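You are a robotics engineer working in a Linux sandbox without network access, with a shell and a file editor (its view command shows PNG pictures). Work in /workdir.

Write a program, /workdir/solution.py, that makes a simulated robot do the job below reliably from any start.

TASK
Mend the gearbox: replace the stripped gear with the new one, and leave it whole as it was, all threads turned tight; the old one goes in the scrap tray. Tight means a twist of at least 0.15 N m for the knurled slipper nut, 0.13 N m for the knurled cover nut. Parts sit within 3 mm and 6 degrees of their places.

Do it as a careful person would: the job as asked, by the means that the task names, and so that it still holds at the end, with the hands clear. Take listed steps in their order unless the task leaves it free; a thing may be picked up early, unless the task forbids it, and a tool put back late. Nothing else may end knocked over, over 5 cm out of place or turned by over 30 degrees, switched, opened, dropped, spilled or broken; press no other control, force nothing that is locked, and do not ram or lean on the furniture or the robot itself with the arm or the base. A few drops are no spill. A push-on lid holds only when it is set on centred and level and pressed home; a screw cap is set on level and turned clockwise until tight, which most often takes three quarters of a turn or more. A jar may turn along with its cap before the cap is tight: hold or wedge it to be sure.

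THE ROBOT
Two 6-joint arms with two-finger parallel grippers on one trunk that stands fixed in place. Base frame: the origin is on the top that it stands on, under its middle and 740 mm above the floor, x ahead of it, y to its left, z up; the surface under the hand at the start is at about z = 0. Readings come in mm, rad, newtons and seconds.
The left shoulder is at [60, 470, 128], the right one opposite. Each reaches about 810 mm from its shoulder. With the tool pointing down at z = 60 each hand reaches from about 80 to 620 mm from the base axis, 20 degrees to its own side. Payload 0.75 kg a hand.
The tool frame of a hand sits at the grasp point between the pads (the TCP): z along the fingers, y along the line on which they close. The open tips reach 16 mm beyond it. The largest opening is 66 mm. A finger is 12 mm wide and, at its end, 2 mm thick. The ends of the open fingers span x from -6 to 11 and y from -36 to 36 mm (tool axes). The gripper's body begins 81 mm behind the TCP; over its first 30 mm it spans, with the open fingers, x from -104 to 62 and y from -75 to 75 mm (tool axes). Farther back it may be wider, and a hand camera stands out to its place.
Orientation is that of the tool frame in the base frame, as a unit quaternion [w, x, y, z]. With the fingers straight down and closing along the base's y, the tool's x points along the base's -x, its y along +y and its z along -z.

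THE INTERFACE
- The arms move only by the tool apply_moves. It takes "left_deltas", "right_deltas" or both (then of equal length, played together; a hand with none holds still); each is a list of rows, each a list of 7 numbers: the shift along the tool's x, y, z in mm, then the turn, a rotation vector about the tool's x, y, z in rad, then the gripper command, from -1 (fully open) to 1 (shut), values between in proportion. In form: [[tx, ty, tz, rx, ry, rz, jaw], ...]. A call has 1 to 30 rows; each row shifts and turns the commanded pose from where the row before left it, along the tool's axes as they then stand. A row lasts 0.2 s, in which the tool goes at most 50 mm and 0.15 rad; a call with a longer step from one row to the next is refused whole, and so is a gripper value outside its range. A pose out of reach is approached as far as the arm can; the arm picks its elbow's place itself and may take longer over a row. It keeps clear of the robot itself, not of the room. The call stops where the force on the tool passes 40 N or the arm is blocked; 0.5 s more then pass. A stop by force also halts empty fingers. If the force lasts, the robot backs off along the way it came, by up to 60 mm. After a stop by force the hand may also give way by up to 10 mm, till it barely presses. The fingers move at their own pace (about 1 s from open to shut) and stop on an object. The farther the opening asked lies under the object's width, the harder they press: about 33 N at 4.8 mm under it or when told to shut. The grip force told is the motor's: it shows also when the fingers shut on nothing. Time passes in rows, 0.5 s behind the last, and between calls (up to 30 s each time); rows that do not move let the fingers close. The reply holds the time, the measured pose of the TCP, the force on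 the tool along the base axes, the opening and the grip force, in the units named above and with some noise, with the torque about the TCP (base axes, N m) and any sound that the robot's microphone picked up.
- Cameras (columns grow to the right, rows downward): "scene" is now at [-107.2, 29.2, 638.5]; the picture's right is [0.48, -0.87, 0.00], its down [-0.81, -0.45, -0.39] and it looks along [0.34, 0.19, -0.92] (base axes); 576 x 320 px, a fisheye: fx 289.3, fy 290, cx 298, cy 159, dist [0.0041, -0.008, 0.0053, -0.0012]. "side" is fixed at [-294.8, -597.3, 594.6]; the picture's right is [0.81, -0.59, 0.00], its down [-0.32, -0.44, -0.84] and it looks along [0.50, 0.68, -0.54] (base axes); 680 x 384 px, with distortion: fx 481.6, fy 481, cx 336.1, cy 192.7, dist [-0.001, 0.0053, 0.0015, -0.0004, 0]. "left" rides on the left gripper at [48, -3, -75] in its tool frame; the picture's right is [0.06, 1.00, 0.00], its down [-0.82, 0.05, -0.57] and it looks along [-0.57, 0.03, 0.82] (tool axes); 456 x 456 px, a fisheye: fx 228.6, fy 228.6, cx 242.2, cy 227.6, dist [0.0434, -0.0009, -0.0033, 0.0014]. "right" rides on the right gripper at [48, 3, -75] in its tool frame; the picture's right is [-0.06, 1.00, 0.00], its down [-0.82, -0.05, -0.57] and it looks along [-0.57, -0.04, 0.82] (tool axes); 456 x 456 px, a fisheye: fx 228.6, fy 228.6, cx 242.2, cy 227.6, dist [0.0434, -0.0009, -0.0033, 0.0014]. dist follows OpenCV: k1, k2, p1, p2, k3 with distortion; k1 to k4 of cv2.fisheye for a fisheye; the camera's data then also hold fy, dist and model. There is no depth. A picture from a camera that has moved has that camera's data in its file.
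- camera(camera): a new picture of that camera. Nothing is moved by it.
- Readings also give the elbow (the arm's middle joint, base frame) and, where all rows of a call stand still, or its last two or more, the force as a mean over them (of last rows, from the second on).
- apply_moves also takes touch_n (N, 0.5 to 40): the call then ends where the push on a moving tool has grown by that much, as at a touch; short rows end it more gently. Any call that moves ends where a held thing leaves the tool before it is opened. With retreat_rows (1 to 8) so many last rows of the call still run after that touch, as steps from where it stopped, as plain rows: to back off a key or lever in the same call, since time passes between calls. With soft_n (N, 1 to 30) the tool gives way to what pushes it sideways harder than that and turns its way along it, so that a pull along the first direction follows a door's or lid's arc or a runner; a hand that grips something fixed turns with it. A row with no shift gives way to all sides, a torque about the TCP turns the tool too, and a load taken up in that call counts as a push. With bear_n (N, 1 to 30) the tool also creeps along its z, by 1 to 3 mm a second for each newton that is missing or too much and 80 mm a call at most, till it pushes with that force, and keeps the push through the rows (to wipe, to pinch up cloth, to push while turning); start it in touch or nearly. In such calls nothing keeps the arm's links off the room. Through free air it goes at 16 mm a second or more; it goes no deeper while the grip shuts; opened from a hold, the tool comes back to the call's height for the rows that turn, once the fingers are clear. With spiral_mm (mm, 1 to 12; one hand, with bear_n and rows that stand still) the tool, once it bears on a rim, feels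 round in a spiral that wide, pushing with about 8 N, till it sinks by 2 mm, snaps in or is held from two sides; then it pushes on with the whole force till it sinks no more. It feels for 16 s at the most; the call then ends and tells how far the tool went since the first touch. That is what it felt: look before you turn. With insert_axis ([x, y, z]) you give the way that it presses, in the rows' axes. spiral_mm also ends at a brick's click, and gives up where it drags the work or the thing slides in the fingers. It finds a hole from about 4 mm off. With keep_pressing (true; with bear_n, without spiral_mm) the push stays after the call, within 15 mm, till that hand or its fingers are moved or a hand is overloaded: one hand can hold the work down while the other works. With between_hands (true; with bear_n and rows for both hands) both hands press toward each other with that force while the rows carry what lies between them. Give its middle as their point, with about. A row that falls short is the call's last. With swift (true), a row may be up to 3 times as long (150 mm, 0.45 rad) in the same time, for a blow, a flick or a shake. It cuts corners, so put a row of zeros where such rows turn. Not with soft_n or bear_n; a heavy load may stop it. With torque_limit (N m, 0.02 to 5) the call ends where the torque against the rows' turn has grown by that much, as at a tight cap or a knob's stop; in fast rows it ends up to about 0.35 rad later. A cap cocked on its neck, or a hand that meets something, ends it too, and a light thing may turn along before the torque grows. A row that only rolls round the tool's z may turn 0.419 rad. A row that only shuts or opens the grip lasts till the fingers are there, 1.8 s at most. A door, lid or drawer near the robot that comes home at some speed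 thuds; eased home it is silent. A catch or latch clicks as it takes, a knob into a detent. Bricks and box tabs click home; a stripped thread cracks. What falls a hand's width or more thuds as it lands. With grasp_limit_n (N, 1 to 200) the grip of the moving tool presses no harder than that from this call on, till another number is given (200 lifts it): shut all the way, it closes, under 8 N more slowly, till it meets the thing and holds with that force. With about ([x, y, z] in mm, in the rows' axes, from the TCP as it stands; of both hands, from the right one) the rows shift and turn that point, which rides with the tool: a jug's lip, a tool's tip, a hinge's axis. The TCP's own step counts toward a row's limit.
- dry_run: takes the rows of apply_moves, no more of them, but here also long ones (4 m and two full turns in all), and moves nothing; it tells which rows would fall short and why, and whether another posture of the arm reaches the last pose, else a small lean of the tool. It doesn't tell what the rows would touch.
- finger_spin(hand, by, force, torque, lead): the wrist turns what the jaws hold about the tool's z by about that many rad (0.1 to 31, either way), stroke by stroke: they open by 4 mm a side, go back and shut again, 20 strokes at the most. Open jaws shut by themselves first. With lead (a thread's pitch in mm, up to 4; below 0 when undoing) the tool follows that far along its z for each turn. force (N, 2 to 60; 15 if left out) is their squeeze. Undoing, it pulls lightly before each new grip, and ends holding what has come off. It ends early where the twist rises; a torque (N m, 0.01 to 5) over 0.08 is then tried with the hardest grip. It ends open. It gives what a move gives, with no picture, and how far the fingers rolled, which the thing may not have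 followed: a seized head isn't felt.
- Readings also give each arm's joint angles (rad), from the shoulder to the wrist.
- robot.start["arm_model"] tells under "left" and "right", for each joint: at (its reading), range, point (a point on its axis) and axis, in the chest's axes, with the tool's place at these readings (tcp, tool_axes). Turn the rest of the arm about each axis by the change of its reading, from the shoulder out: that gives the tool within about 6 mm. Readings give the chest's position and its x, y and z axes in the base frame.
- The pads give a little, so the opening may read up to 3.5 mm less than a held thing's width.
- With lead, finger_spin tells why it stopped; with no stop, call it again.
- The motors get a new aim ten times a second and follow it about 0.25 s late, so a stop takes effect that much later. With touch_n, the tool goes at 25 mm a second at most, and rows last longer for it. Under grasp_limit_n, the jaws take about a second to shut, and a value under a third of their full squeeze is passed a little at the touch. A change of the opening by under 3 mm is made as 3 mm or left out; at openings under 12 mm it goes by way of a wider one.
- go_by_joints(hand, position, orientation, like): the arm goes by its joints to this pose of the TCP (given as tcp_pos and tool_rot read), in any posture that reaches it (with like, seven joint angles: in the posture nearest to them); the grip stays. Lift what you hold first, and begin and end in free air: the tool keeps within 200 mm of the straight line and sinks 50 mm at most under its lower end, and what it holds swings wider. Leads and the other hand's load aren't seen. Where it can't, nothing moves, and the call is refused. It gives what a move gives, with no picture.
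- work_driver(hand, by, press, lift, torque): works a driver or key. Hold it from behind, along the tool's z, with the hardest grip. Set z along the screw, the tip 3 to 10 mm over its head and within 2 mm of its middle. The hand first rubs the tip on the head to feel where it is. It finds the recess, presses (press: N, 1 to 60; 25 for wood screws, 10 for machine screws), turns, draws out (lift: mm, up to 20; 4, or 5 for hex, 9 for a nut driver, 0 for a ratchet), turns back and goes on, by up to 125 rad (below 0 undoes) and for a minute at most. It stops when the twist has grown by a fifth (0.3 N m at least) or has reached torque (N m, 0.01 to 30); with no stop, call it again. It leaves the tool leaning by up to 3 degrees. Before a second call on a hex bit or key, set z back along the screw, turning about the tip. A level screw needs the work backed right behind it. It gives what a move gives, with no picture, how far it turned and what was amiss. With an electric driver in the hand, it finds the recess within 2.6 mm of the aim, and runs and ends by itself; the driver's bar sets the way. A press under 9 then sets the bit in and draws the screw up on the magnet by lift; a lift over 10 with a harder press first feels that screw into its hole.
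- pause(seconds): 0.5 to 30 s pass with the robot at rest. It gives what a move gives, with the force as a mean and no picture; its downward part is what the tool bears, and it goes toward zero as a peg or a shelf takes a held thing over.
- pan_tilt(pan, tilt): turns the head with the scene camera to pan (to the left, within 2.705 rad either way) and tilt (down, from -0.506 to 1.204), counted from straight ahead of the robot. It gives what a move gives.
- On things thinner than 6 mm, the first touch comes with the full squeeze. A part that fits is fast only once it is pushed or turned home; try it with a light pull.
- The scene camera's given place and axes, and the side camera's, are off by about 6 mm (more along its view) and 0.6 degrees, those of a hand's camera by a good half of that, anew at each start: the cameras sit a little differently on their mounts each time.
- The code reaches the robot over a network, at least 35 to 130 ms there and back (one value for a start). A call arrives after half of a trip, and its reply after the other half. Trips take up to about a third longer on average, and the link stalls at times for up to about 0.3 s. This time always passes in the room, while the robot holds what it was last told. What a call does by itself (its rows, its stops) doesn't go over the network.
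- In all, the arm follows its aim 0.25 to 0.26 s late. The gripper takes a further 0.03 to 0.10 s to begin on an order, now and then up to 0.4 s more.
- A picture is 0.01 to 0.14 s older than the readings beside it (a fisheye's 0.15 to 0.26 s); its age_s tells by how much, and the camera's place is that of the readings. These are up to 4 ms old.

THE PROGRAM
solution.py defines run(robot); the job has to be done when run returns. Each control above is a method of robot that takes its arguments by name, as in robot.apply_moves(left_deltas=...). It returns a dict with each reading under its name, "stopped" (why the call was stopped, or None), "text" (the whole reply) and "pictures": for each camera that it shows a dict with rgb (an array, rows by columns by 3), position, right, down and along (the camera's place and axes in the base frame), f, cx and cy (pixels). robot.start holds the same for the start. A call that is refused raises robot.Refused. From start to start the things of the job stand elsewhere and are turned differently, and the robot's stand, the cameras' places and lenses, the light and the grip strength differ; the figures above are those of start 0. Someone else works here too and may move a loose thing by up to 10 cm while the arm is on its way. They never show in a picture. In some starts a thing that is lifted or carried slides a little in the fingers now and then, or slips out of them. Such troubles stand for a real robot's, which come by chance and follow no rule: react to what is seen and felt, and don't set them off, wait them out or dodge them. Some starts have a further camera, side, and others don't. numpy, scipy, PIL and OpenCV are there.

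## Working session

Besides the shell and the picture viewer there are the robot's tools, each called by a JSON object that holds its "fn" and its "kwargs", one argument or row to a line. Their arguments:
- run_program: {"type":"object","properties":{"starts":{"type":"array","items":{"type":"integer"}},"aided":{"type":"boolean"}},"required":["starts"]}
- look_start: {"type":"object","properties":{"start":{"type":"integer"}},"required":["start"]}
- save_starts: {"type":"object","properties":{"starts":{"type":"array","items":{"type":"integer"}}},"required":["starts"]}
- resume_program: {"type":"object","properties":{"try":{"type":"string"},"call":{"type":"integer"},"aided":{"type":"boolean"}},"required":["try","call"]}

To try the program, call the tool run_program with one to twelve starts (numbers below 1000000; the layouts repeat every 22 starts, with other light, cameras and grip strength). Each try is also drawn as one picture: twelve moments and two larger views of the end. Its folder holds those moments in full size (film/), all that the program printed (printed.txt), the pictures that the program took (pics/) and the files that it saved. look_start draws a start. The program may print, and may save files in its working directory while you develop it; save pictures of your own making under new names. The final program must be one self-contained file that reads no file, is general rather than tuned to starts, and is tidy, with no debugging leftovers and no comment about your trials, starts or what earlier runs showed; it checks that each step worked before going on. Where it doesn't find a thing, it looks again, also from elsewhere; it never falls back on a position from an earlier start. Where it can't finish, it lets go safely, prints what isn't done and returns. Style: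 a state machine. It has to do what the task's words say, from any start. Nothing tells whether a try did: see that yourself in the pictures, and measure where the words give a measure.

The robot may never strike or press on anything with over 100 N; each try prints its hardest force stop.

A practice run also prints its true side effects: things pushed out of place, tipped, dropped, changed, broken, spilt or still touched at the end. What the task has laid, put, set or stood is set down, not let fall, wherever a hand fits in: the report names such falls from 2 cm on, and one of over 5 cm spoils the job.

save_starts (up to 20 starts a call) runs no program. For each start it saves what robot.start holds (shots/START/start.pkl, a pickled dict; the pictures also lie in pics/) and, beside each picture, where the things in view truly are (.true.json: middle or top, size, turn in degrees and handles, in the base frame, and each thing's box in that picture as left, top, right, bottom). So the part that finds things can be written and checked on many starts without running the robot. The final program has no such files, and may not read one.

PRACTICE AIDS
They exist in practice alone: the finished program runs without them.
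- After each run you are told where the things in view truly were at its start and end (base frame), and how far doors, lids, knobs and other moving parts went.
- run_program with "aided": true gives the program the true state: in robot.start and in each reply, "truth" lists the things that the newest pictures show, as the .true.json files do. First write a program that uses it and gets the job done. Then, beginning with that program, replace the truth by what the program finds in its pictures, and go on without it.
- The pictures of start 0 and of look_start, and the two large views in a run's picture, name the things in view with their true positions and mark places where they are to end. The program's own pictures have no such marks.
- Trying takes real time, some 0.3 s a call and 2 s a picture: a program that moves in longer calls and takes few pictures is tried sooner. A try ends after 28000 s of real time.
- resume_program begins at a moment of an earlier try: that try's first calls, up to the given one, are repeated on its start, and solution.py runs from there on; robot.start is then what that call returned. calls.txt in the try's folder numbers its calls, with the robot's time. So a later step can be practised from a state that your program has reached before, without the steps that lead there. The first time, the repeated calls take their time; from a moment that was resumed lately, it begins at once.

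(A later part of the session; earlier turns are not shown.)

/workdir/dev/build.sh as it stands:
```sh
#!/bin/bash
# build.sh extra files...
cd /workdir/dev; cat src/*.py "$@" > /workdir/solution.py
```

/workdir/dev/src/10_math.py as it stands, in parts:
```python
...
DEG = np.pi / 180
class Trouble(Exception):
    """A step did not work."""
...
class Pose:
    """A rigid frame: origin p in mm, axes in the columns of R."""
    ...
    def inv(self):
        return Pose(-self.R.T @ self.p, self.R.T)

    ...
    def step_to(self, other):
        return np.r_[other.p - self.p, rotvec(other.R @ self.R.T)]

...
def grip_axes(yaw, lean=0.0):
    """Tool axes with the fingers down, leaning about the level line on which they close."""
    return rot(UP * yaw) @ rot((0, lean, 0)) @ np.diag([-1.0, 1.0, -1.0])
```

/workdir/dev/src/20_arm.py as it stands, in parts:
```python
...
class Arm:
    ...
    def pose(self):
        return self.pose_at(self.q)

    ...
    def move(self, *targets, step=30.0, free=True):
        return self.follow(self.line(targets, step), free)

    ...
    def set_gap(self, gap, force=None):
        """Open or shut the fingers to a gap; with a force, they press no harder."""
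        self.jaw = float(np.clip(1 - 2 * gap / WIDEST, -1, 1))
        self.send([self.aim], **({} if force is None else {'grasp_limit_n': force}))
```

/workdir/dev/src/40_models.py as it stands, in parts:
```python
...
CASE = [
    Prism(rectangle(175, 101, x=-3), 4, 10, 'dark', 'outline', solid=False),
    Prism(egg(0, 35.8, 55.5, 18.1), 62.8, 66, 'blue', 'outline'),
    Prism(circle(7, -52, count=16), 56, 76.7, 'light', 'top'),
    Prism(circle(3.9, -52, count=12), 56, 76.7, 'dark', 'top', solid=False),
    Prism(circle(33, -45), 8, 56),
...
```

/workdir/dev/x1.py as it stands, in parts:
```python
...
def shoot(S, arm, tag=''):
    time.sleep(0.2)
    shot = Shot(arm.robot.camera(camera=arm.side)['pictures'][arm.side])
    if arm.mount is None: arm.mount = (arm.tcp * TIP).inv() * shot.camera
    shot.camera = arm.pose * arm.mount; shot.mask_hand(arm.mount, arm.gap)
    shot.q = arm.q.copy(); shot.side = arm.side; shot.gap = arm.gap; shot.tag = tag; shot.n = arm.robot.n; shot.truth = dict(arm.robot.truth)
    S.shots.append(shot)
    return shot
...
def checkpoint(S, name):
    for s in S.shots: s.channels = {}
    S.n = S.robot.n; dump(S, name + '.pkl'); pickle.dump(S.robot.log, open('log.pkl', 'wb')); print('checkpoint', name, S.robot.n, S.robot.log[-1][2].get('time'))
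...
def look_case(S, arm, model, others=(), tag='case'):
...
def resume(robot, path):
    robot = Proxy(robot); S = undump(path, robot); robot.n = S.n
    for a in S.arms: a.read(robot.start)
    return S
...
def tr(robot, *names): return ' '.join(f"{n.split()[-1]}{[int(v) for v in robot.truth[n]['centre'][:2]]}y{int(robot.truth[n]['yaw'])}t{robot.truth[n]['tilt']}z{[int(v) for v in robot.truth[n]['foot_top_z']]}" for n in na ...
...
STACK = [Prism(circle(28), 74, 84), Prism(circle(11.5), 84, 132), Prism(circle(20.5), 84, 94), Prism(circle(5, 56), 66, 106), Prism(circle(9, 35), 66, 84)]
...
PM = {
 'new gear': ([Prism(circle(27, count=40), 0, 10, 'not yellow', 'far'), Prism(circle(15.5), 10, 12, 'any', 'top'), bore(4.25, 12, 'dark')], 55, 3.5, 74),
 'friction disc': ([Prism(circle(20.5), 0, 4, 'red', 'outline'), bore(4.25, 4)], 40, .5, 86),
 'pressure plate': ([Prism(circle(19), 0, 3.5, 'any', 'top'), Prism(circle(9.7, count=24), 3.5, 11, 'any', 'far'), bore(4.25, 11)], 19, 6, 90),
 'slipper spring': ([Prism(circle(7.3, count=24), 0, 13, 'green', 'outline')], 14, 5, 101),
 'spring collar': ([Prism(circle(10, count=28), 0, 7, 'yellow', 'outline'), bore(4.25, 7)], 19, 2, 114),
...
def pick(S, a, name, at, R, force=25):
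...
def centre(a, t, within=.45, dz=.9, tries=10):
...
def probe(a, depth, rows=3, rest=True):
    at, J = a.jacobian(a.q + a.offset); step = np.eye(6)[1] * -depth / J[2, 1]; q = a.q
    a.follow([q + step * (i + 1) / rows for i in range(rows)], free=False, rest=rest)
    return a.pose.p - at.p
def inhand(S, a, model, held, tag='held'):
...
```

```bash
cd /workdir/dev; cat devlib.py x1.py m.py
```

```text
# ---- development helpers
import pickle, os, time
np.set_printoptions(linewidth=200, suppress=True, precision=2)
class Proxy:
    def __init__(s, robot):
        s.r = robot; s.start = robot.start; s.Refused = robot.Refused; s.n = 0; s.log = [('start', {}, robot.start)]; s.truth = {}; s.note(robot.start)
    def note(s, r):
        for t in r.get('truth', []) or []:
            if 'centre' in t: s.truth[t['name']] = t
    def __getattr__(s, name):
        def call(**k):
            r = getattr(s.r, name)(**k); s.n += 1; s.note(r)
            s.log.append((name, k, {a: b for a, b in r.items() if a != 'pictures'}))
            if r.get('stopped') or 'out of reach' in r['text'] or 'sound' in r['text']: print('  !!', s.n, name, r.get('stopped'), [l for l in r['text'].split('\n') if not l.startswith(('left', 'right', 'chest', 'head', 'time'))])
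            return r
        return call
class Pk(pickle.Pickler):
    def persistent_id(s, o): return 'robot' if isinstance(o, Proxy) else None
    def reducer_override(s, o):
        if isinstance(o, type) and o.__module__ == Pose.__module__: return (eval, ('__import__("builtins").CLS["%s"]' % o.__name__,))
        return NotImplemented
def dump(o, fn):
    with open(fn, 'wb') as f: Pk(f).dump(o)
def undump(fn, robot=None):
    import builtins; builtins.CLS = globals()
    class Up(pickle.Unpickler):
        def persistent_load(s, i): return robot
    return Up(open(fn, 'rb')).load()
def overlay(shot, edges, sc=2):
    im = cv2.resize(shot.rgb, None, fx=sc, fy=sc, interpolation=cv2.INTER_CUBIC)
    for e in edges:
        for u, f, w in zip(e.pixels, e.found, e.weights):
            cv2.circle(im, tuple(((u + .5) * sc * 16 - 8).astype(int)), 17, (0, 255, 0) if w > .3 and np.linalg.norm(u - f) < .9 else (255, 0, 255), -1, cv2.LINE_AA, 4)
    return im
def saveim(fn, im): cv2.imwrite(fn, np.ascontiguousarray(im[..., ::-1]))
def tpose(t, dx=0): 
    return Pose.upright(*t['centre'][:2], 0, t['yaw'] * DEG) * Pose((dx, 0, 0))
class X: pass
def shoot(S, arm, tag=''):
    time.sleep(0.2)
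    shot = Shot(arm.robot.camera(camera=arm.side)['pictures'][arm.side])
    if arm.mount is None: arm.mount = (arm.tcp * TIP).inv() * shot.camera
    shot.camera = arm.pose * arm.mount; shot.mask_hand(arm.mount, arm.gap)
    shot.q = arm.q.copy(); shot.side = arm.side; shot.gap = arm.gap; shot.tag = tag; shot.n = arm.robot.n; shot.truth = dict(arm.robot.truth)
    S.shots.append(shot)
    return shot
def natural(arm, p): return np.arctan2(p[1] - arm.shoulder[1], p[0] - arm.shoulder[0])
def reachable(arm, p, R):
    p = np.array(p, float)
    for i in range(30):
        q = arm.solve(Pose(p, R))
        if q is not None and q[0] < 1.27 and np.linalg.norm(Pose(p, R)((0, 0, -216)) - arm.shoulder) < 575: return Pose(p, R)
        p = p + [3 if p[0] < 280 else -4, arm.sign * 8, 0]
    raise Trouble('no view')
def rest(arm):
    arm.move(Pose([arm.pose.p[0], arm.pose.p[1], max(arm.pose.p[2], 180)], arm.pose.R), Pose([230 if arm.pose.p[0] < 300 else 330, arm.sign * 330, 200], grip_axes(natural(arm, [260, arm.sign * 330]))))
def checkpoint(S, name):
    for s in S.shots: s.channels = {}
    S.n = S.robot.n; dump(S, name + '.pkl'); pickle.dump(S.robot.log, open('log.pkl', 'wb')); print('checkpoint', name, S.robot.n, S.robot.log[-1][2].get('time'))
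def calibrate(robot):
    S = X(); S.robot = robot; S.shots = []; T = robot.truth
    S.arms = arms = [Arm(robot, 'left'), Arm(robot, 'right')]
    S.places = dict(case=tpose(T['gearbox case'], 3), board=tpose(T['ribbed board']), tray=tpose(T['scrap tray']))
    sv = Survey(arms, S.places, dict(case=WHOLE, board=BOARD, tray=TRAY))
    famA = S.places['case'].p[0] < 300
    for a in arms:
        p = a.pose.p
        a.move(Pose([p[0] - 60 if famA else p[0] + 20, p[1], max(p[2], 250)], a.pose.R)); rest(a)
    for a in arms:
        own = min(('board', 'tray'), key=lambda n: -a.sign * S.places[n].p[1]); P = S.places[own].p; G = S.places['case'].p
        fs = []
        for gap in (66, 30):
            a.set_gap(gap); fs.append((shoot(S, a, 'fingers'), a.gap))
        m0 = a.mount; a.mount = fit_fingers(fs, a.mount); print(a.side, 'mount', m0.step_to(a.mount) * [1, 1, 1, 57, 57, 57]); a.set_gap(66)
        for c, z, yaw, lean in ((P, 150, -.6, 0), (P, 110, .9, 0), (G, 200, 1.2, 0), (G, 175, 0, .25), (G, 175, -1.2, 0), (G, 175, -2.3, 0), (G, 165, -.5, -.25), (G, 165, .6, 0)):
            t = reachable(a, [c[0], c[1], z], grip_axes(natural(a, c) + a.sign * -yaw, lean))
            up = Pose([*a.pose.p[:2], 190], a.pose.R)
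            a.move(*([up] if a.pose.p[2] < 140 else []), t); e = a.pose.step_to(t)
            t0 = time.process_time(); ok = sv.add(a, shoot(S, a, 'survey'))
            if 0: print(a.side, 'miss', e * [1, 1, 1, 1e3, 1e3, 1e3], 'sag', a.sag * 1e3, {k: len(v.points) for k, v in sv.views[-1][3].items()}, a.offset / DEG, round(time.process_time() - t0, 1))
        rest(a)
    print('median', sv.refine(), sv.refine(), [a.offset / DEG for a in arms])
    for k, n, dx in (('case', 'gearbox case', 3), ('board', 'ribbed board', 0), ('tray', 'scrap tray', 0)): print(k, tpose(T[n], dx).step_to(S.places[k]) * [1, 1, 1, 57, 57, 57])
    checkpoint(S, 'cal')
    return S

def look_case(S, arm, model, others=(), tag='case'):
    shot = shoot(S, arm, tag); g = S.places['case']
    top = Pose((0, 0, 100)); m = placed(model, 0, -100)
    f = Fit(shot, m, Pose.upright(*g.p[:2], 0, g.yaw) * top, [4, 4, .3, .3 * DEG, .3 * DEG, 2 * DEG], others)
    new = Pose.upright(*f.pose.p[:2], f.pose.p[2] - 100, f.pose.yaw)
    print('look', arm.side, g.step_to(new)[[0, 1, 2, 5]] * [1, 1, 1, 57], 'z', round(new.p[2], 2), 'tilt', round(f.pose.tilt / DEG, 2), f.good, f.count)
    saveim(f'fit_{shot.n:03d}.png', overlay(shot, [f.edges]))
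    S.places['case'] = new
    return shot
def goto(arm, t, step=30, within=.7):
    arm.move(t, step=step); e0 = arm.pose.step_to(t); n = arm.robot.n
    e = arm.settle(t, within); print('  goto', t.p, 'first', e0[:3], 'then', round(e, 2), 'calls', arm.robot.n - n)
def brief(r): return ' | '.join(l for l in r['text'].split('\n') if not l.startswith(('left', 'right', 'chest', 'head')))
def show(arm):
    r = arm.reply; h = arm.side
    print('   at', arm.pose.p, 'yaw', round(arm.pose.yaw, 2), 'F', r[h + '_force'], 'T', r[h + '_torque'], 'gap', arm.gap, r[h + '_finger_force'])
def spin(arm, **k):
    r = arm.robot.finger_spin(hand=arm.side, **k); arm.read(r); arm.aim, arm.sent = arm.q.copy(), arm.tcp; arm.way *= 0
    arm.jaw = 1 if r[arm.side + '_finger_force'] > 3 else 1 - 2 * arm.gap / 66
    print('spin', k, brief(r)); show(arm)
    return r

def arc(arm, p, y0, y1, lean=0, rise=0, free=True):
    n = int(abs(y1 - y0) / .14 + 1); path = []; q = arm.q
    for i in range(1, n + 1):
        R = grip_axes(y0 + (y1 - y0) * i / n, lean); q = arm.solve(Pose(p + UP * rise * i / n + R[:, 0] * 1.0, R), q); path.append(q)
    return arm.follow(path, free)
def resume(robot, path):
    robot = Proxy(robot); S = undump(path, robot); robot.n = S.n
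    for a in S.arms: a.read(robot.start)
    return S
def turn(arm, c, angle, rise=0, free=False, **opt):
    n = int(abs(angle) / .135 + 1); at = arm.pose; path = []; q = arm.q
    for i in range(1, n + 1):
        R = rot(UP * angle * i / n); q = arm.solve(Pose(c + R @ (at.p - c) + UP * rise * i / n, R @ at.R), q); path.append(q)
    return arm.follow(path, free)
def see(S, arm, model, guess, spread, tag, others=(), save=True):
    shot = shoot(S, arm, tag); f = Fit(shot, model, guess, spread, others)
    if save: saveim(f'fit_{shot.n:03d}.png', overlay(shot, [f.edges]))
    return f
RED = [Prism(circle(11.2, count=28), 0, 11, 'red', 'far'), Prism(circle(3.7, count=20), 0, 11, 'not red', 'top', solid=False)]
def tr(robot, *names): return ' '.join(f"{n.split()[-1]}{[int(v) for v in robot.truth[n]['centre'][:2]]}y{int(robot.truth[n]['yaw'])}t{robot.truth[n]['tilt']}z{[int(v) for v in robot.truth[n]['foot_top_z']]}" for n in names if n in robot.truth)
def park(S, a, name, xy, floor, depth, R=None):
    """depth: tips over the part's foot"""
    R = grip_axes(natural(a, xy)) if R is None else R
    a.move(Pose([*a.pose.p[:2], 165], a.pose.R), Pose([*xy, 165], R), Pose([*xy, floor + depth + 25], R)); shoot(S, a, name + ' held')
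    a.move(Pose([*xy, floor + depth + 5], R), step=6)
    a.move(Pose([*a.pose.p[:2], floor + depth - 1.5], R), step=2, free=False); show(a); t0 = tr(S.robot, name)
    a.set_gap(min(66, a.gap + 14)); a.move(a.pose.shifted(UP * 25)); shoot(S, a, name + ' parked'); print('parked', tr(S.robot, name))
    a.move(Pose([*a.pose.p[:2], 165], a.pose.R))
def pull(S, a, name, ztip, width, force=20, R=None):
    G = S.places['case']; R = grip_axes(G.yaw) if R is None else R
    a.set_gap(min(66, width + 14)); a.move(Pose(G((0, 0, 165)), R), Pose(G((0, 0, max(ztip + 18, 125))) + R[:, 0] * 1.5, R)); look_case(S, a, CASE + STACK, tag=name + ' before'); G = S.places['case']
    goto(a, Pose(G((0, 0, ztip)) + R[:, 0] * 1.5, R), 6, 1.0); shoot(S, a, name + ' at'); a.set_gap(0, force); show(a); p = a.pose
    a.move(p.shifted(UP * 8), step=3, free=False); show(a); shoot(S, a, name + ' lifted'); print(tr(S.robot, name))
    a.move(Pose([*p.p[:2], 150], p.R), step=5, free=False); show(a); shoot(S, a, name + ' off'); print(tr(S.robot, name, 'gearbox case'))
STACK = [Prism(circle(28), 74, 84), Prism(circle(11.5), 84, 132), Prism(circle(20.5), 84, 94), Prism(circle(5, 56), 66, 106), Prism(circle(9, 35), 66, 84)]
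def bore(r, z, ch='any'): return Prism(circle(r, count=18), 0, z, ch, 'top', solid=False)
PM = {
 'new gear': ([Prism(circle(27, count=40), 0, 10, 'not yellow', 'far'), Prism(circle(15.5), 10, 12, 'any', 'top'), bore(4.25, 12, 'dark')], 55, 3.5, 74),
 'friction disc': ([Prism(circle(20.5), 0, 4, 'red', 'outline'), bore(4.25, 4)], 40, .5, 86),
 'pressure plate': ([Prism(circle(19), 0, 3.5, 'any', 'top'), Prism(circle(9.7, count=24), 3.5, 11, 'any', 'far'), bore(4.25, 11)], 19, 6, 90),
 'slipper spring': ([Prism(circle(7.3, count=24), 0, 13, 'green', 'outline')], 14, 5, 101),
 'spring collar': ([Prism(circle(10, count=28), 0, 7, 'yellow', 'outline'), bore(4.25, 7)], 19, 2, 114),
 'knurled slipper nut': ([Prism(circle(11.2, count=28), 0, 11, 'red', 'outline'), bore(4, 11)], 22, 3, 128.5),
 'knurled cover nut': ([Prism(circle(9.6, count=28), 0, 13, 'blue', 'outline'), bore(3, 13)], 19, 4, 106)}
def pick(S, a, name, at, R, force=25):
    model, width, depth, seat = PM[name]; at = Pose(at)
    a.set_gap(min(66, width + 14)); a.move(Pose([*a.pose.p[:2], 165], a.pose.R), Pose([*at.p[:2], 165], R), Pose(at.p + UP * 40, R))
    f = see(S, a, model, at, [6, 6, .2, .002, .002, .002], name + ' far'); at = Pose([*f.pose.p[:2], at.p[2]])
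    a.move(Pose(at.p + UP * (depth + 12) + R[:, 0] * 1.0, R), step=6)
    g = see(S, a, model, at, [4, 4, .2, .002, .002, .002], name + ' near'); at = Pose([*g.pose.p[:2], at.p[2]])
    t = Pose(at.p + UP * depth + R[:, 0] * 1.0, R); a.move(t, step=3, free=depth > 3); e = a.pose.step_to(t)[:3]
    a.set_gap(0, force); p = a.pose; a.move(p.shifted(UP * 15), step=4, free=False)
    h = see(S, a, model, a.pose * p.inv() * at, [2, 2, .5, .03, .03, .002], name + ' held'); held = a.pose.inv() * h.pose
    print('pick', name, f.good, g.good, h.good, h.count, 'far-near', f.pose.p - g.pose.p, 'miss', e, 'gap', a.gap, 'held', held.p, 'exp', p.inv()(at.p), 'tilt', round(h.pose.tilt / DEG, 1), tr(S.robot, name))
    return held
def over(S, a, held, R, z, x=0, model=None):
    def target(z): return Pose(S.places['case']((x, 0, z)) - R @ held.p, R)
    a.move(Pose([*a.pose.p[:2], 170], a.pose.R), Pose([*target(z).p[:2], 170], R), target(z + 12))
    return target
def raw(a, rows, **k):
    r = a.robot.apply_moves(**{a.side + '_deltas': [[float(v) for v in w] + [a.jaw] for w in rows]}, **k); a.read(r); a.aim, a.sent = a.q.copy(), a.tcp
    print('raw', brief(r)); show(a)
def centre(a, t, within=.45, dz=.9, tries=10):
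    for n in range(tries + 1):
        at, J = a.jacobian(a.q + a.offset); miss = at.step_to(t)
        if np.linalg.norm(miss[:2]) < within and abs(miss[2]) < dz and np.linalg.norm(miss[3:]) < .02 or n == tries: return n
        step = np.linalg.solve(J, miss); step[3:] *= np.abs(step[3:]) > .01
        if abs(miss[2]) < dz * .7: miss[2] = 0
        step[:3] = np.linalg.solve(J[:3, :3], miss[:3] - J[:3, 3:] @ step[3:])
        step[:3] *= np.abs(step[:3]) * np.linalg.norm(J[:3, :3], axis=0) > within / 1.8
        a.follow([a.q + step])
def probe(a, depth, rows=3, rest=True):
    at, J = a.jacobian(a.q + a.offset); step = np.eye(6)[1] * -depth / J[2, 1]; q = a.q
    a.follow([q + step * (i + 1) / rows for i in range(rows)], free=False, rest=rest)
    return a.pose.p - at.p
def inhand(S, a, model, held, tag='held'):
    shot = shoot(S, a, tag); best = None
    for t in np.arange(-24, 25, 8) * DEG:
        g = a.pose * Pose((0, 0, -2)) * Pose(R=rot((0, t, 0))) * Pose((0, 0, 2)) * held
        f = Fit(shot, model, g, [2, 2, 1, .1, .1, .002], reaches=(4, 2.5, 2))
        if best is None or f.good > best.good: best = f
    saveim(f'fit_{shot.n:03d}.png', overlay(shot, [best.edges]))
    return best
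def run(robot):
    S = resume(robot, '/workdir/runs/020_start21/gearover.pkl'); robot = S.robot; a, r = S.arms
    R = grip_axes(S.places['case'].yaw); held = S.held; model = PM['new gear'][0]
    def target(z, d=0, yaw=0):
        Q = rot(UP * yaw) @ R
        return Pose(S.places['case']((0, 0, z)) - Q @ held.p + d, Q)
    a.set_gap(0, 200)
    for i in range(3): a.move(target(150 - i * 3))
    look_case(S, a, CASE + STACK, [(model, a.pose * held)])
    for d in ((0, 0), (1.5, 0), (-1.5, 0), (0, 1.5), (0, -1.5), (2.2, 0), (-2.2, 0), (0, 2.2), (0, -2.2), (3, 0), (0, -3), (0, 0)):
        d = np.r_[d, 0]
        a.move(target(134, d), step=3); n = centre(a, target(133, d)); e0 = target(131).step_to(a.pose)[:3]
        mv = probe(a, 7)
        h = inhand(S, a, model, held)
        print(d[:2], n, 'from', e0.round(1), 'to', (e0 + mv).round(1), 'tilt', round(h.pose.tilt / DEG, 1), h.good, tr(robot, 'new gear'))
        if not d.any() and e0[2] + mv[2] < -2 and robot.n > 560: break
        a.move(Pose([*a.pose.p[:2], 139], R), step=3, free=False)
    checkpoint(S, 'ontip')
    for yaw in (0, 1.7, 3.4, 5.1):
        a.move(target(87, 0, yaw * DEG), step=4, free=False); z = a.pose.p[2] - 3.1; mv = probe(a, 7); print(z, mv, tr(robot, 'new gear'))
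        a.move(target(73, 0, yaw * DEG), step=2, free=False)
        print(yaw, target(74, 0, yaw * DEG).step_to(a.pose) * [1, 1, 1, 57, 57, 57], a.reply['left_force'], tr(robot, 'new gear', 'gearbox case')); shoot(S, a, 'mesh')
    checkpoint(S, 'mesh')
```

```bash
cd /workdir; ls runs/023_start21 runs/023_start21/pics | head -80; cat dev/sheet.py; cat runs/023_start21/printed.txt | tail -30
```

```text
runs/023_start21:
calls.txt
film
film.png
fit_534.png
fit_545.png
fit_552.png
fit_557.png
fit_571.png
fit_578.png
fit_591.png
fit_604.png
fit_618.png
fit_629.png
fit_639.png
fit_653.png
fit_658.png
log.pkl
mesh.pkl
ontip.pkl
pics
printed.txt
solution.py

runs/023_start21/pics:
596_left.json
596_left.png
601_left.json
601_left.png
612_left.json
612_left.png
619_left.json
619_left.png
624_left.json
624_left.png
639_left.json
639_left.png
646_left.json
646_left.png
659_left.json
659_left.png
672_left.json
672_left.png
687_left.json
687_left.png
698_left.json
698_left.png
708_left.json
708_left.png
723_left.json
723_left.png
728_left.json
728_left.png
732_left.json
732_left.png
736_left.json
736_left.png
740_left.json
740_left.png
744_left.json
744_left.png
import sys,glob
from PIL import Image, ImageDraw
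def sheet(files,out,cols=4,scale=1,crop=None):
    ims=[Image.open(f).convert('RGB') for f in files]
    if crop: ims=[i.crop(crop) for i in ims]
    ims=[i.resize((int(i.width*scale),int(i.height*scale)),Image.LANCZOS) for i in ims]
    w=max(i.width for i in ims);h=max(i.height for i in ims)
    W=Image.new('RGB',(w*min(cols,len(ims)),h*((len(ims)+cols-1)//cols)))
    for k,(i,f) in enumerate(zip(ims,files)):
        W.paste(i,((k%cols)*w,(k//cols)*h)); ImageDraw.Draw(W).text(((k%cols)*w+3,(k//cols)*h+3),f.split('/')[-1][:-4],fill=(255,255,0))
    W.save(out)
if __name__=='__main__':
    import argparse
    a=argparse.ArgumentParser();a.add_argument('f',nargs='+');a.add_argument('-c',type=int,default=4);a.add_argument('-s',type=float,default=1);a.add_argument('-k',default=None);a.add_argument('-o',default='/tmp/s.png')
    a=a.parse_args(); sheet(a.f,a.o,a.c,a.s,tuple(map(int,a.k.split(','))) if a.k else None)
look left [-0.3  -0.04 -0.02 -0.12] z -0.03 tilt 0.22 73 81
[0 0] 8 from [ 0.  -0.4  1.2] to [-0.5  1.  -2.7] tilt 2.1 46 gear[206, 1]y-80t0z[127, 140]
[1.5 0. ] 3 from [ 1.2 -0.   2.6] to [0.6 2.2 1.1] tilt 1.7 46 gear[206, 4]y-80t0z[132, 144]
[-1.5  0. ] 1 from [-1.7  0.1  1.9] to [-0.9  0.7 -5.9] tilt 1.5 48 gear[205, 2]y-84t1z[125, 138]
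[0.  1.5] 10 from [-0.   1.9  1.6] to [-0.7  1.3 -1.4] tilt 0.9 46 gear[206, 2]y-84t0z[130, 142]
[ 0.  -1.5] 3 from [ 0.1 -1.9  2.4] to [ 0.3 -3.  -0.7] tilt 1.7 50 gear[206, -1]y-84t1z[130, 143]
[2.2 0. ] 9 from [ 2.3 -0.4  2.4] to [ 2.7 -1.5 -0.7] tilt 0.9 43 gear[209, 0]y-84t1z[130, 143]
[-2.2  0. ] 9 from [-2.1  0.1  2.2] to [-2.2  0.2 -0.8] tilt 1.9 41 gear[204, 2]y-84t1z[129, 143]
[0.  2.2] 10 from [0.2 2.1 2.4] to [-0.3  0.9 -4. ] tilt 2.0 45 gear[206, 3]y-84t1z[126, 140]
[ 0.  -2.2] 7 from [-0.1 -2.4  1.4] to [ 0.6 -4.  -0.6] tilt 1.6 46 gear[206, -2]y-84t2z[129, 144]
[3 0] 6 from [2.8 0.1 2.2] to [ 2.9 -0.2 -0.3] tilt 2.3 46 gear[209, 1]y-85t2z[129, 144]
[ 0 -3] 10 from [-0.6 -1.6  0.7] to [-0.6 -1.9 -0.5] tilt 1.8 46 gear[205, 0]y-84t2z[129, 144]
[0 0] 1 from [ 0.  -0.3  1.7] to [-0.5  0.2 -4.5] tilt 1.2 46 gear[206, 2]y-84t2z[125, 140]
checkpoint ontip 658 None
89.5928901126292 [-0.24  0.08 -5.69] gear[206, 2]y-85t2z[83, 97]
0 [-0.13  0.15  0.27 -0.14 -0.05 -0.1 ] [2.1, -10.2, 2.3] gear[206, 2]y-85t1z[74, 87] case[204, 5]y-54t0z[0, 131]
88.65672338681111 [-0.05  0.04 -4.24] gear[206, 3]y-83t1z[84, 97]
1.7 [-0.65  0.62  1.67 -0.23  0.03 -0.15] [0.5, -1.1, -0.9] gear[206, 2]y-83t1z[75, 89] case[204, 5]y-54t0z[0, 131]
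87.7998742913386 [-0.2   0.78 -3.85] gear[206, 2]y-81t2z[83, 97]
3.4 [-0.5   0.06  1.87  0.1  -0.01 -0.15] [0.3, 0.9, -0.7] gear[206, 2]y-81t1z[75, 89] case[204, 5]y-54t0z[0, 131]
88.58851262225193 [-0.16 -0.13 -2.55] gear[206, 2]y-79t1z[85, 99]
5.1 [-0.48 -0.03  0.15  0.03 -0.01 -0.02] [1.4, -7.3, 4.4] gear[206, 2]y-80t1z[74, 87] case[204, 5]y-54t0z[0, 131]
checkpoint mesh 674 None
```

View /workdir/start0/pics/000_scene.png

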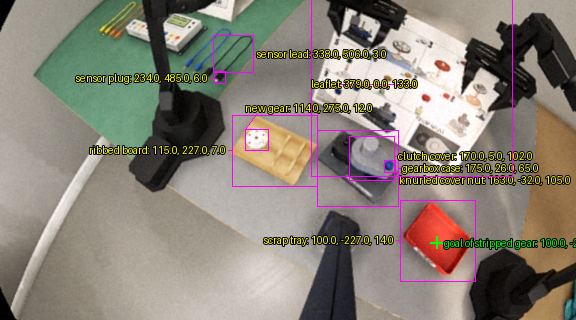

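```bash
cd /workdir; ls runs; ls shots/5/pics; cat shots/5/pics/000_scene.true.json | head -c 3000; cd dev; python sheet.py -c 2 -s 1.5 ../shots/0/pics/000_side.png ../shots/0/pics/000_left.png ../shots/0/pics/000_right.png
```

```text
003_start0
004_start0
004_start13
004_start18
005_start9
006_start0
006_start1
006_start15
006_start22
006_start23
006_start25
006_start3
006_start37
007_start0
007_start13
007_start21
007_start9
008_start21
009_start13
009_start21
009_start9
010_start21
011_start21
012_start21
013_start21
014_start21
015_start21
016_start21
017_start21
018_start21
019_start21
020_start21
021_start21
022_start21
023_start21
000_left.json
000_left.png
000_left.true.json
000_right.json
000_right.png
000_right.true.json
000_scene.json
000_scene.png
000_scene.true.json
000_side.json
000_side.png
000_side.true.json
{"time_s": 0.0, "things": [{"name": "gearbox case", "centre": [390.0, -72.0, 65.0], "size": [174.0, 100.0, 131.0], "yaw": 114.0, "tilt": 0, "foot_top_z": [0.0, 131.0], "box": [220, 147, 290, 208]}, {"name": "new gear", "centre": [403.0, -373.0, 12.0], "size": [56.0, 56.0, 12.0], "yaw": 94.0, "tilt": 0, "foot_top_z": [6.0, 18.0], "box": [342, 138, 360, 154]}, {"name": "clutch cover", "centre": [381.0, -52.0, 102.0], "size": [105.0, 67.0, 72.0], "yaw": 114.0, "tilt": 0, "foot_top_z": [66.0, 138.0], "box": [227, 142, 264, 182]}, {"name": "knurled cover nut", "centre": [366.0, -18.0, 105.0], "size": [20.0, 20.0, 13.0], "yaw": 114.0, "tilt": 0, "foot_top_z": [99.0, 112.0], "box": [228, 163, 236, 172]}, {"name": "scrap tray", "top": [362.0, 215.0, 4.0], "size": [144.0, 104.0], "yaw": 77.0}, {"name": "leaflet", "centre": [173.0, -110.0, 133.0], "size": [420.0, 193.0, 265.0], "yaw": 88.0, "tilt": 0, "foot_top_z": [0.0, 265.0], "box": [169, 175, 415, 299]},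 {"name": "scrap tray", "centre": [362.0, 215.0, 14.0], "size": [150.0, 110.0, 28.0], "yaw": 77.0, "tilt": 0, "foot_top_z": [0.0, 28.0], "box": [128, 188, 188, 235]}, {"name": "ribbed board", "centre": [400.0, -325.0, 7.0], "size": [180.0, 120.0, 14.0], "yaw": 94.0, "tilt": 0, "foot_top_z": [0.0, 14.0], "box": [302, 130, 372, 177]}]}
```

View /tmp/s.png

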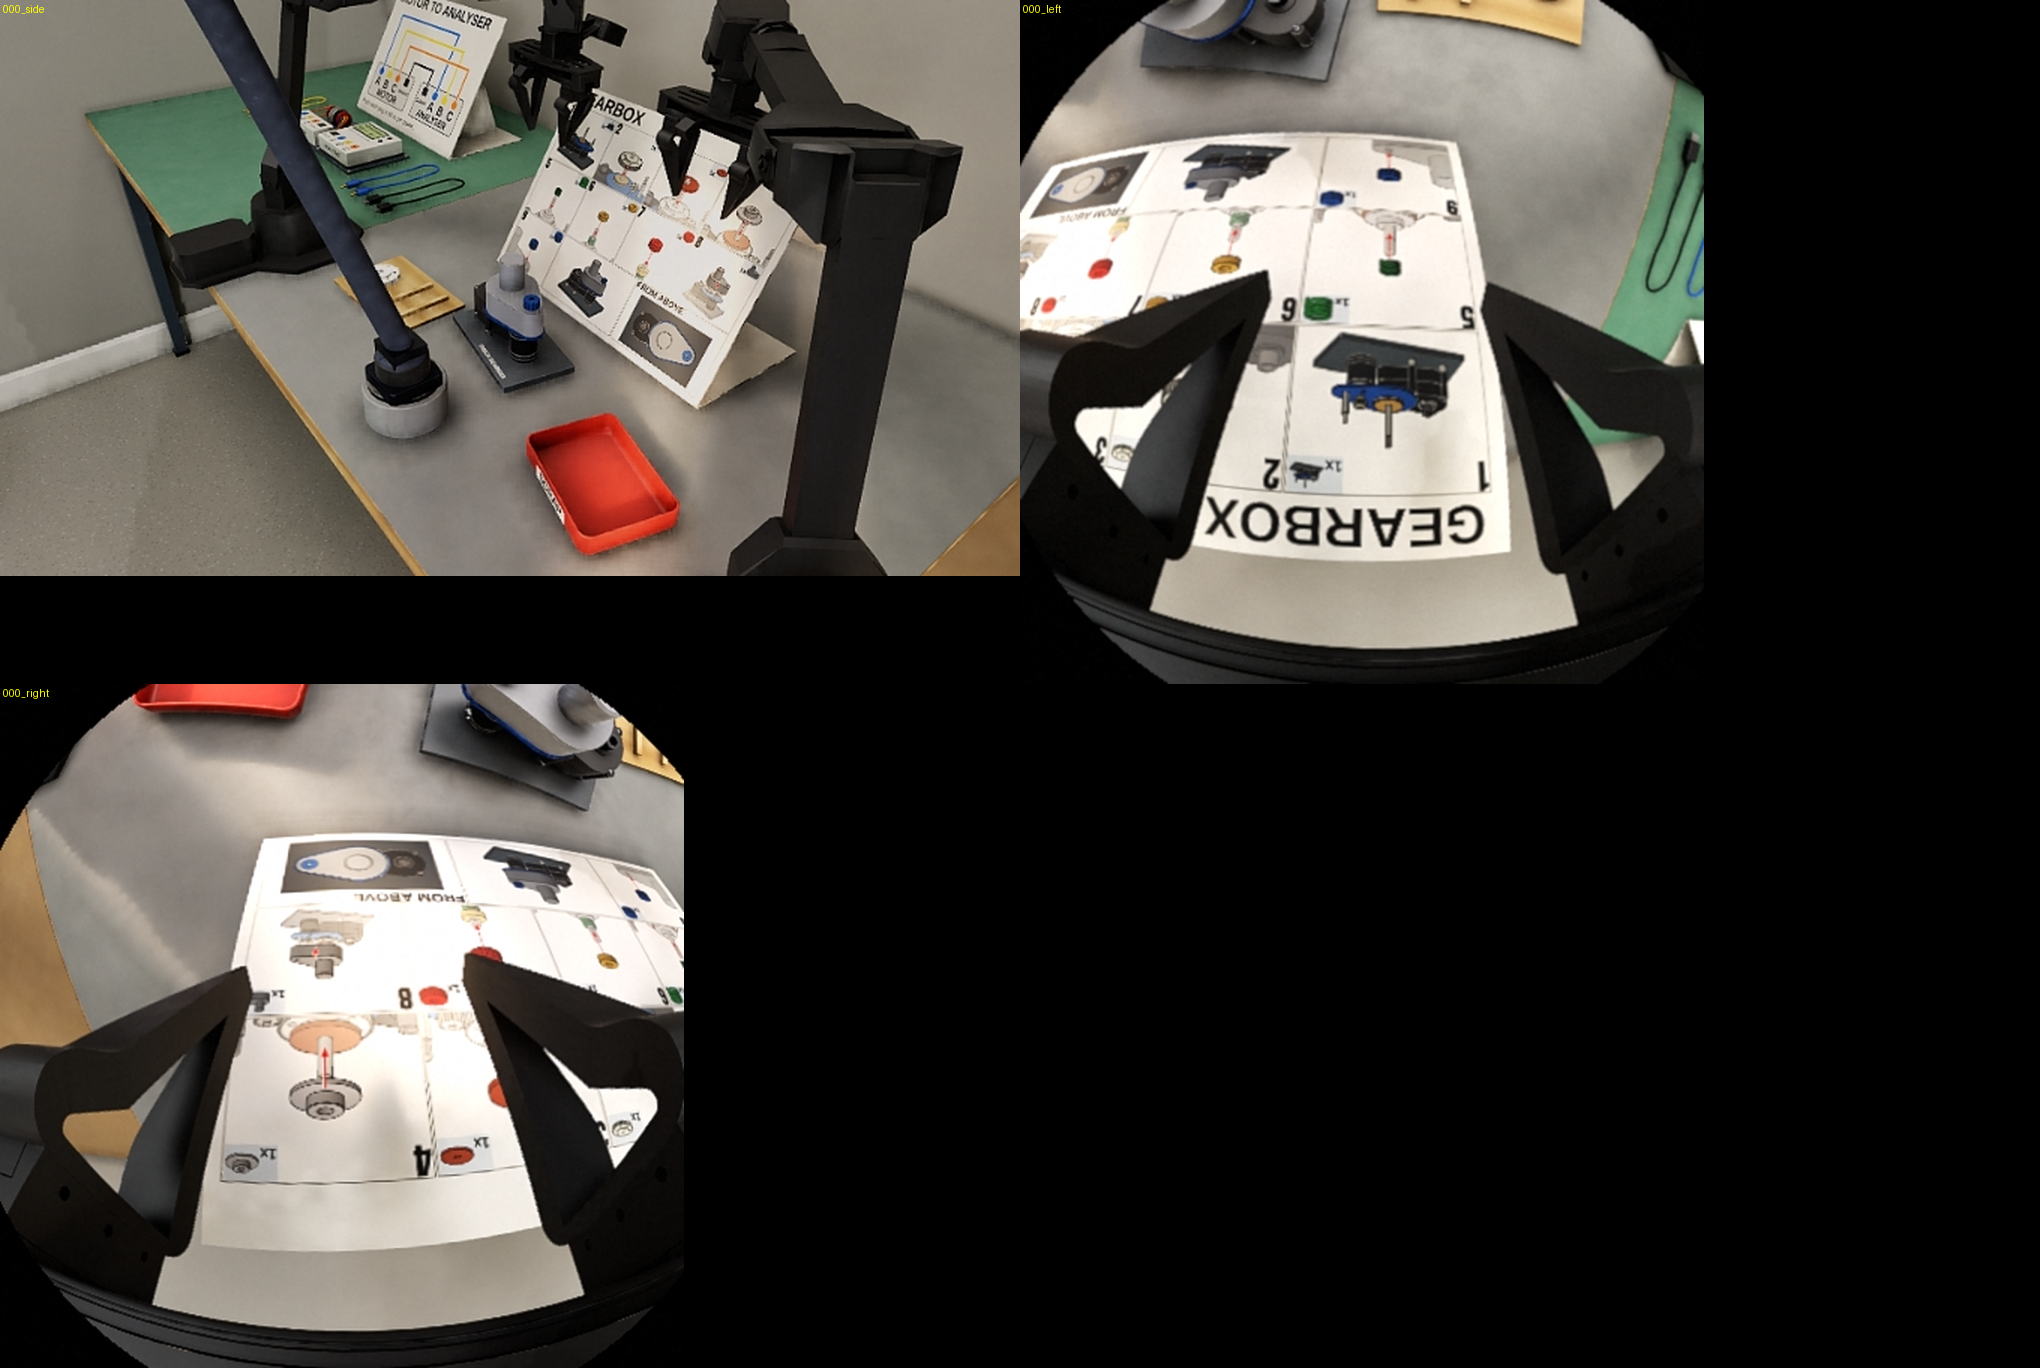

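```bash
cd /workdir/dev; cat >> x1.py <<'EOF'
def put_on(S, a, name, held, R, x=0, tip=131, force=200):
    model, width, depth, seat = PM[name]; robot = S.robot
    def target(z, d=0): return Pose(S.places['case']((x, 0, z)) - R @ held.p + d, R)
    a.set_gap(0, force)
    a.move(Pose([*a.pose.p[:2], 170], a.pose.R), Pose([*target(tip).p[:2], 170], R), target(tip + 10))
    shot = look_case(S, a, CASE + STACK, [(model, a.pose * held)])
    h = inhand(S, a, model, held); print('inhand', (a.pose.inv() * h.pose).p - held.p, 'tilt', round(h.pose.tilt / DEG, 1), h.good, h.count)
    for d in ((0, 0), (0, 0), (1.3, 0), (-1.3, 0), (0, 1.3), (0, -1.3)):
        d = np.r_[d, 0]
        a.move(target(tip + 3, d), step=3); n = centre(a, target(tip + 2, d), .6); e0 = target(tip).step_to(a.pose)[:3]
        mv = probe(a, 7)
        h = inhand(S, a, model, held)
        print(d[:2], n, 'from', e0.round(1), 'to', (e0 + mv).round(1), 'tilt', round(h.pose.tilt / DEG, 1), h.good, tr(robot, name))
        if e0[2] + mv[2] < -2: break
        a.move(Pose([*a.pose.p[:2], target(tip + 6).p[2]], R), step=3, free=False)
    else: raise Trouble(name)
    return target
def seat_it(S, a, name, target):
    model, width, depth, seat = PM[name]; robot = S.robot
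    a.move(target(seat + 3), step=4, free=False); a.move(target(seat - 2), step=2, free=False)
    print('seat', target(seat).step_to(a.pose) * [1, 1, 1, 57, 57, 57], a.reply[a.side + '_force']); shoot(S, a, name + ' seated')
    a.set_gap(min(66, width + 14)); a.move(Pose([*a.pose.p[:2], 145], a.pose.R), step=8); shoot(S, a, name + ' left'); print(tr(robot, name, 'gearbox case'))
EOF
cat > m.py <<'EOF'
def run(robot):
    S = resume(robot, '/workdir/runs/023_start21/mesh.pkl'); robot = S.robot; a, r = S.arms; S.shots = []
    R = grip_axes(S.places['case'].yaw)
    a.set_gap(66); a.move(Pose([*a.pose.p[:2], 145], a.pose.R), step=8)
    for name, xy in (('friction disc', (154, 139)), ('pressure plate', (201, 124)), ('slipper spring', (275, 80)), ('spring collar', (272, 123))):
        held = pick(S, a, name, (*xy, 0), R)
        t = put_on(S, a, name, held, R); seat_it(S, a, name, t)
        checkpoint(S, name.split()[-1] + 'on')
EOF
./build.sh devlib.py x1.py m.py
```

```text
(no output)
```

{"fn": "resume_program", "kwargs": {
  "try": "023_start21",
  "call": 674,
  "aided": true
}}

```text
start 21: the program ran to its end; ended at 1371 s after 122 calls; force stops 0; side effects: none; picture: runs/024_start21/film.png
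truly, at the start (base frame, mm): gearbox case middle [206.0, 8.0, 65.0], turned -52.0 degrees; new gear middle [174.0, 315.0, 12.0], turned -87.0 degrees; clutch cover middle [219.0, -9.0, 102.0], turned -52.0 degrees; knurled cover nut middle [242.0, -38.0, 105.0], turned -52.0 degrees; scrap tray top [156.0, -211.0, 4.0], turned -112.0 degrees; leaflet middle [431.0, 18.0, 133.0], turned -88.0 degrees; scrap tray middle [156.0, -211.0, 14.0], turned -112.0 degrees; ribbed board middle [177.0, 267.0, 7.0], turned -87.0 degrees
truly, at the end (base frame, mm): gearbox case middle [204.0, 5.0, 65.0], turned -54.0 degrees; new gear middle [206.0, 2.0, 80.0], turned -75.0 degrees; friction disc middle [206.0, 2.0, 88.0], turned -68.0 degrees; pressure plate middle [206.0, 2.0, 96.0], turned -69.0 degrees; spring collar middle [206.0, 2.0, 118.0], turned -59.0 degrees; clutch cover middle [297.0, 264.0, 36.0], turned -55.0 degrees; knurled slipper nut middle [278.0, 172.0, 6.0], turned -53.0 degrees; knurled cover nut middle [279.0, -151.0, 7.0], turned -19.0 degrees; stripped gear middle [150.0, -204.0, 10.0], turned -111.0 degrees; scrap tray top [156.0, -211.0, 4.0], turned -112.0 degrees; leaflet middle [433.0, 16.0, 133.0], turned -88.0 degrees; scrap tray middle [156.0, -211.0, 14.0], turned -112.0 degrees; ribbed board middle [176.0, 267.0, 7.0], turned -87.0 degrees
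pick friction disc 54 54 45 45 far-near [-0.03 -0.15  0.  ] miss [-0.87  1.18 -1.69] gap 38.8 held [-0.21  0.01  2.41] exp [0.12 0.22 2.27] tilt 0.9 disc[155, 137]y-68t0z[16, 20]
look left [ 0.07 -0.01 -0.02 -0.05] z -0.05 tilt 0.24 69 90
inhand [-0.11  0.02  0.42] tilt 2.2 40 45
[0 0] 1 from [0.  0.4 1.5] to [ 0.3 -0.9 -7.9] tilt 1.0 39 disc[206, 2]y-68t2z[123, 128]
seat [ 0.55 -0.68 -0.6  -0.1  -0.12  0.03] [-1.2, -0.3, 1.0]
disc[206, 2]y-68t0z[86, 90] case[204, 5]y-54t0z[0, 131]
checkpoint discon 699 None
pick pressure plate 62 56 44 46 far-near [ 0.05 -0.01  0.05] miss [ 0.79 -1.04  0.36] gap 18.4 held [-2.22 -0.03  5.88] exp [-2.21 -0.03  5.68] tilt 0.8 plate[200, 125]y-69t0z[13, 24]
look left [-0.12 -0.1  -0.02 -0.1 ] z -0.07 tilt 0.24 79 95
inhand [-0.02  0.08  0.1 ] tilt 0.1 36 46
[0 0] 5 from [-0.5  0.1  2.1] to [-0.3  0.1 -3.4] tilt 1.3 41 plate[205, 2]y-70t1z[128, 140]
seat [-0.07 -0.44  0.79  0.03  0.01 -0.05] [-0.8, 2.2, -0.2]
plate[206, 2]y-69t0z[90, 101] case[204, 5]y-54t0z[0, 131]
checkpoint plateon 726 None
pick slipper spring 12 12 5 14 far-near [ 0.57  0.07 -0.  ] miss [-0.65  0.54 -0.36] gap 13.6 held [ 0.13 -0.49  5.52] exp [-0.25 -0.18  5.51] tilt 0.2 spring[273, 80]y-61t0z[13, 26]
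look left [-0.23 -0.07 -0.05  0.01] z -0.12 tilt 0.26 83 103
inhand [-3.2  0.1 -0.3] tilt 18.0 10 12
[0 0] 9 from [-0.4 -0.2  2.1] to [-0.4 -0.5 -1.4] tilt 17.0 10 spring[207, 0]y-59t4z[129, 143]
[0 0] 4 from [0.3 0.2 1.8] to [-1.1  1.9 -2.3] tilt 18.4 12 spring[206, 2]y-59t5z[128, 142]
seat [-0.97  0.81  0.57 -0.03 -0.03 -0.21] [1.3, -8.2, 6.6]
spring[206, 2]y-58t0z[101, 114] case[204, 5]y-54t0z[0, 131]
checkpoint springon 765 None
pick spring collar 44 36 25 35 far-near [ 0.21 -0.09  0.02] miss [-0.75 -0.55  0.86] gap 18.8 held [-1.18 -0.07  1.24] exp [-0.97 -0.47  1.02] tilt 0.7 collar[274, 122]y-59t0z[12, 19]
look left [ 0.5   0.18 -0.    0.3 ] z -0.12 tilt 0.26 82 100
inhand [ 0.5  -0.05  0.3 ] tilt 12.2 29 35
[0 0] 9 from [0.5 0.3 1.9] to [-0.1  0.2 -3.9] tilt 2.4 30 collar[206, 2]y-59t0z[127, 134]
seat [-0.08 -0.39  0.18  0.07 -0.01 -0.09] [0.5, -0.5, 1.3]
collar[206, 2]y-59t0z[114, 121] case[204, 5]y-54t0z[0, 131]
checkpoint collaron 796 None
```

```bash
cd /workdir/runs/024_start21; ls fit*; python ../../dev/sheet.py -c 4 -s 1.2 -k 320,220,660,520 fit_7{29,32,37,39,42,53,60}.png fit_7[6-9]*.png 2>&1 | tail -1
```

```text
fit_679.png
fit_681.png
fit_685.png
fit_688.png
fit_689.png
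fit_693.png
fit_702.png
fit_704.png
fit_708.png
fit_711.png
fit_712.png
fit_720.png
fit_729.png
fit_731.png
fit_735.png
fit_738.png
fit_739.png
fit_751.png
fit_759.png
fit_768.png
fit_770.png
fit_774.png
fit_777.png
fit_778.png
fit_790.png
FileNotFoundError: [Errno 2] No such file or directory: 'fit_732.png'
```

```bash
cd /workdir/runs/024_start21; python ../../dev/sheet.py -c 4 -s 1.3 -k 320,200,660,500 fit_{681,689,704,712,729,731,735,739,751,770,774,778}.png
```

```text
(no output)
```

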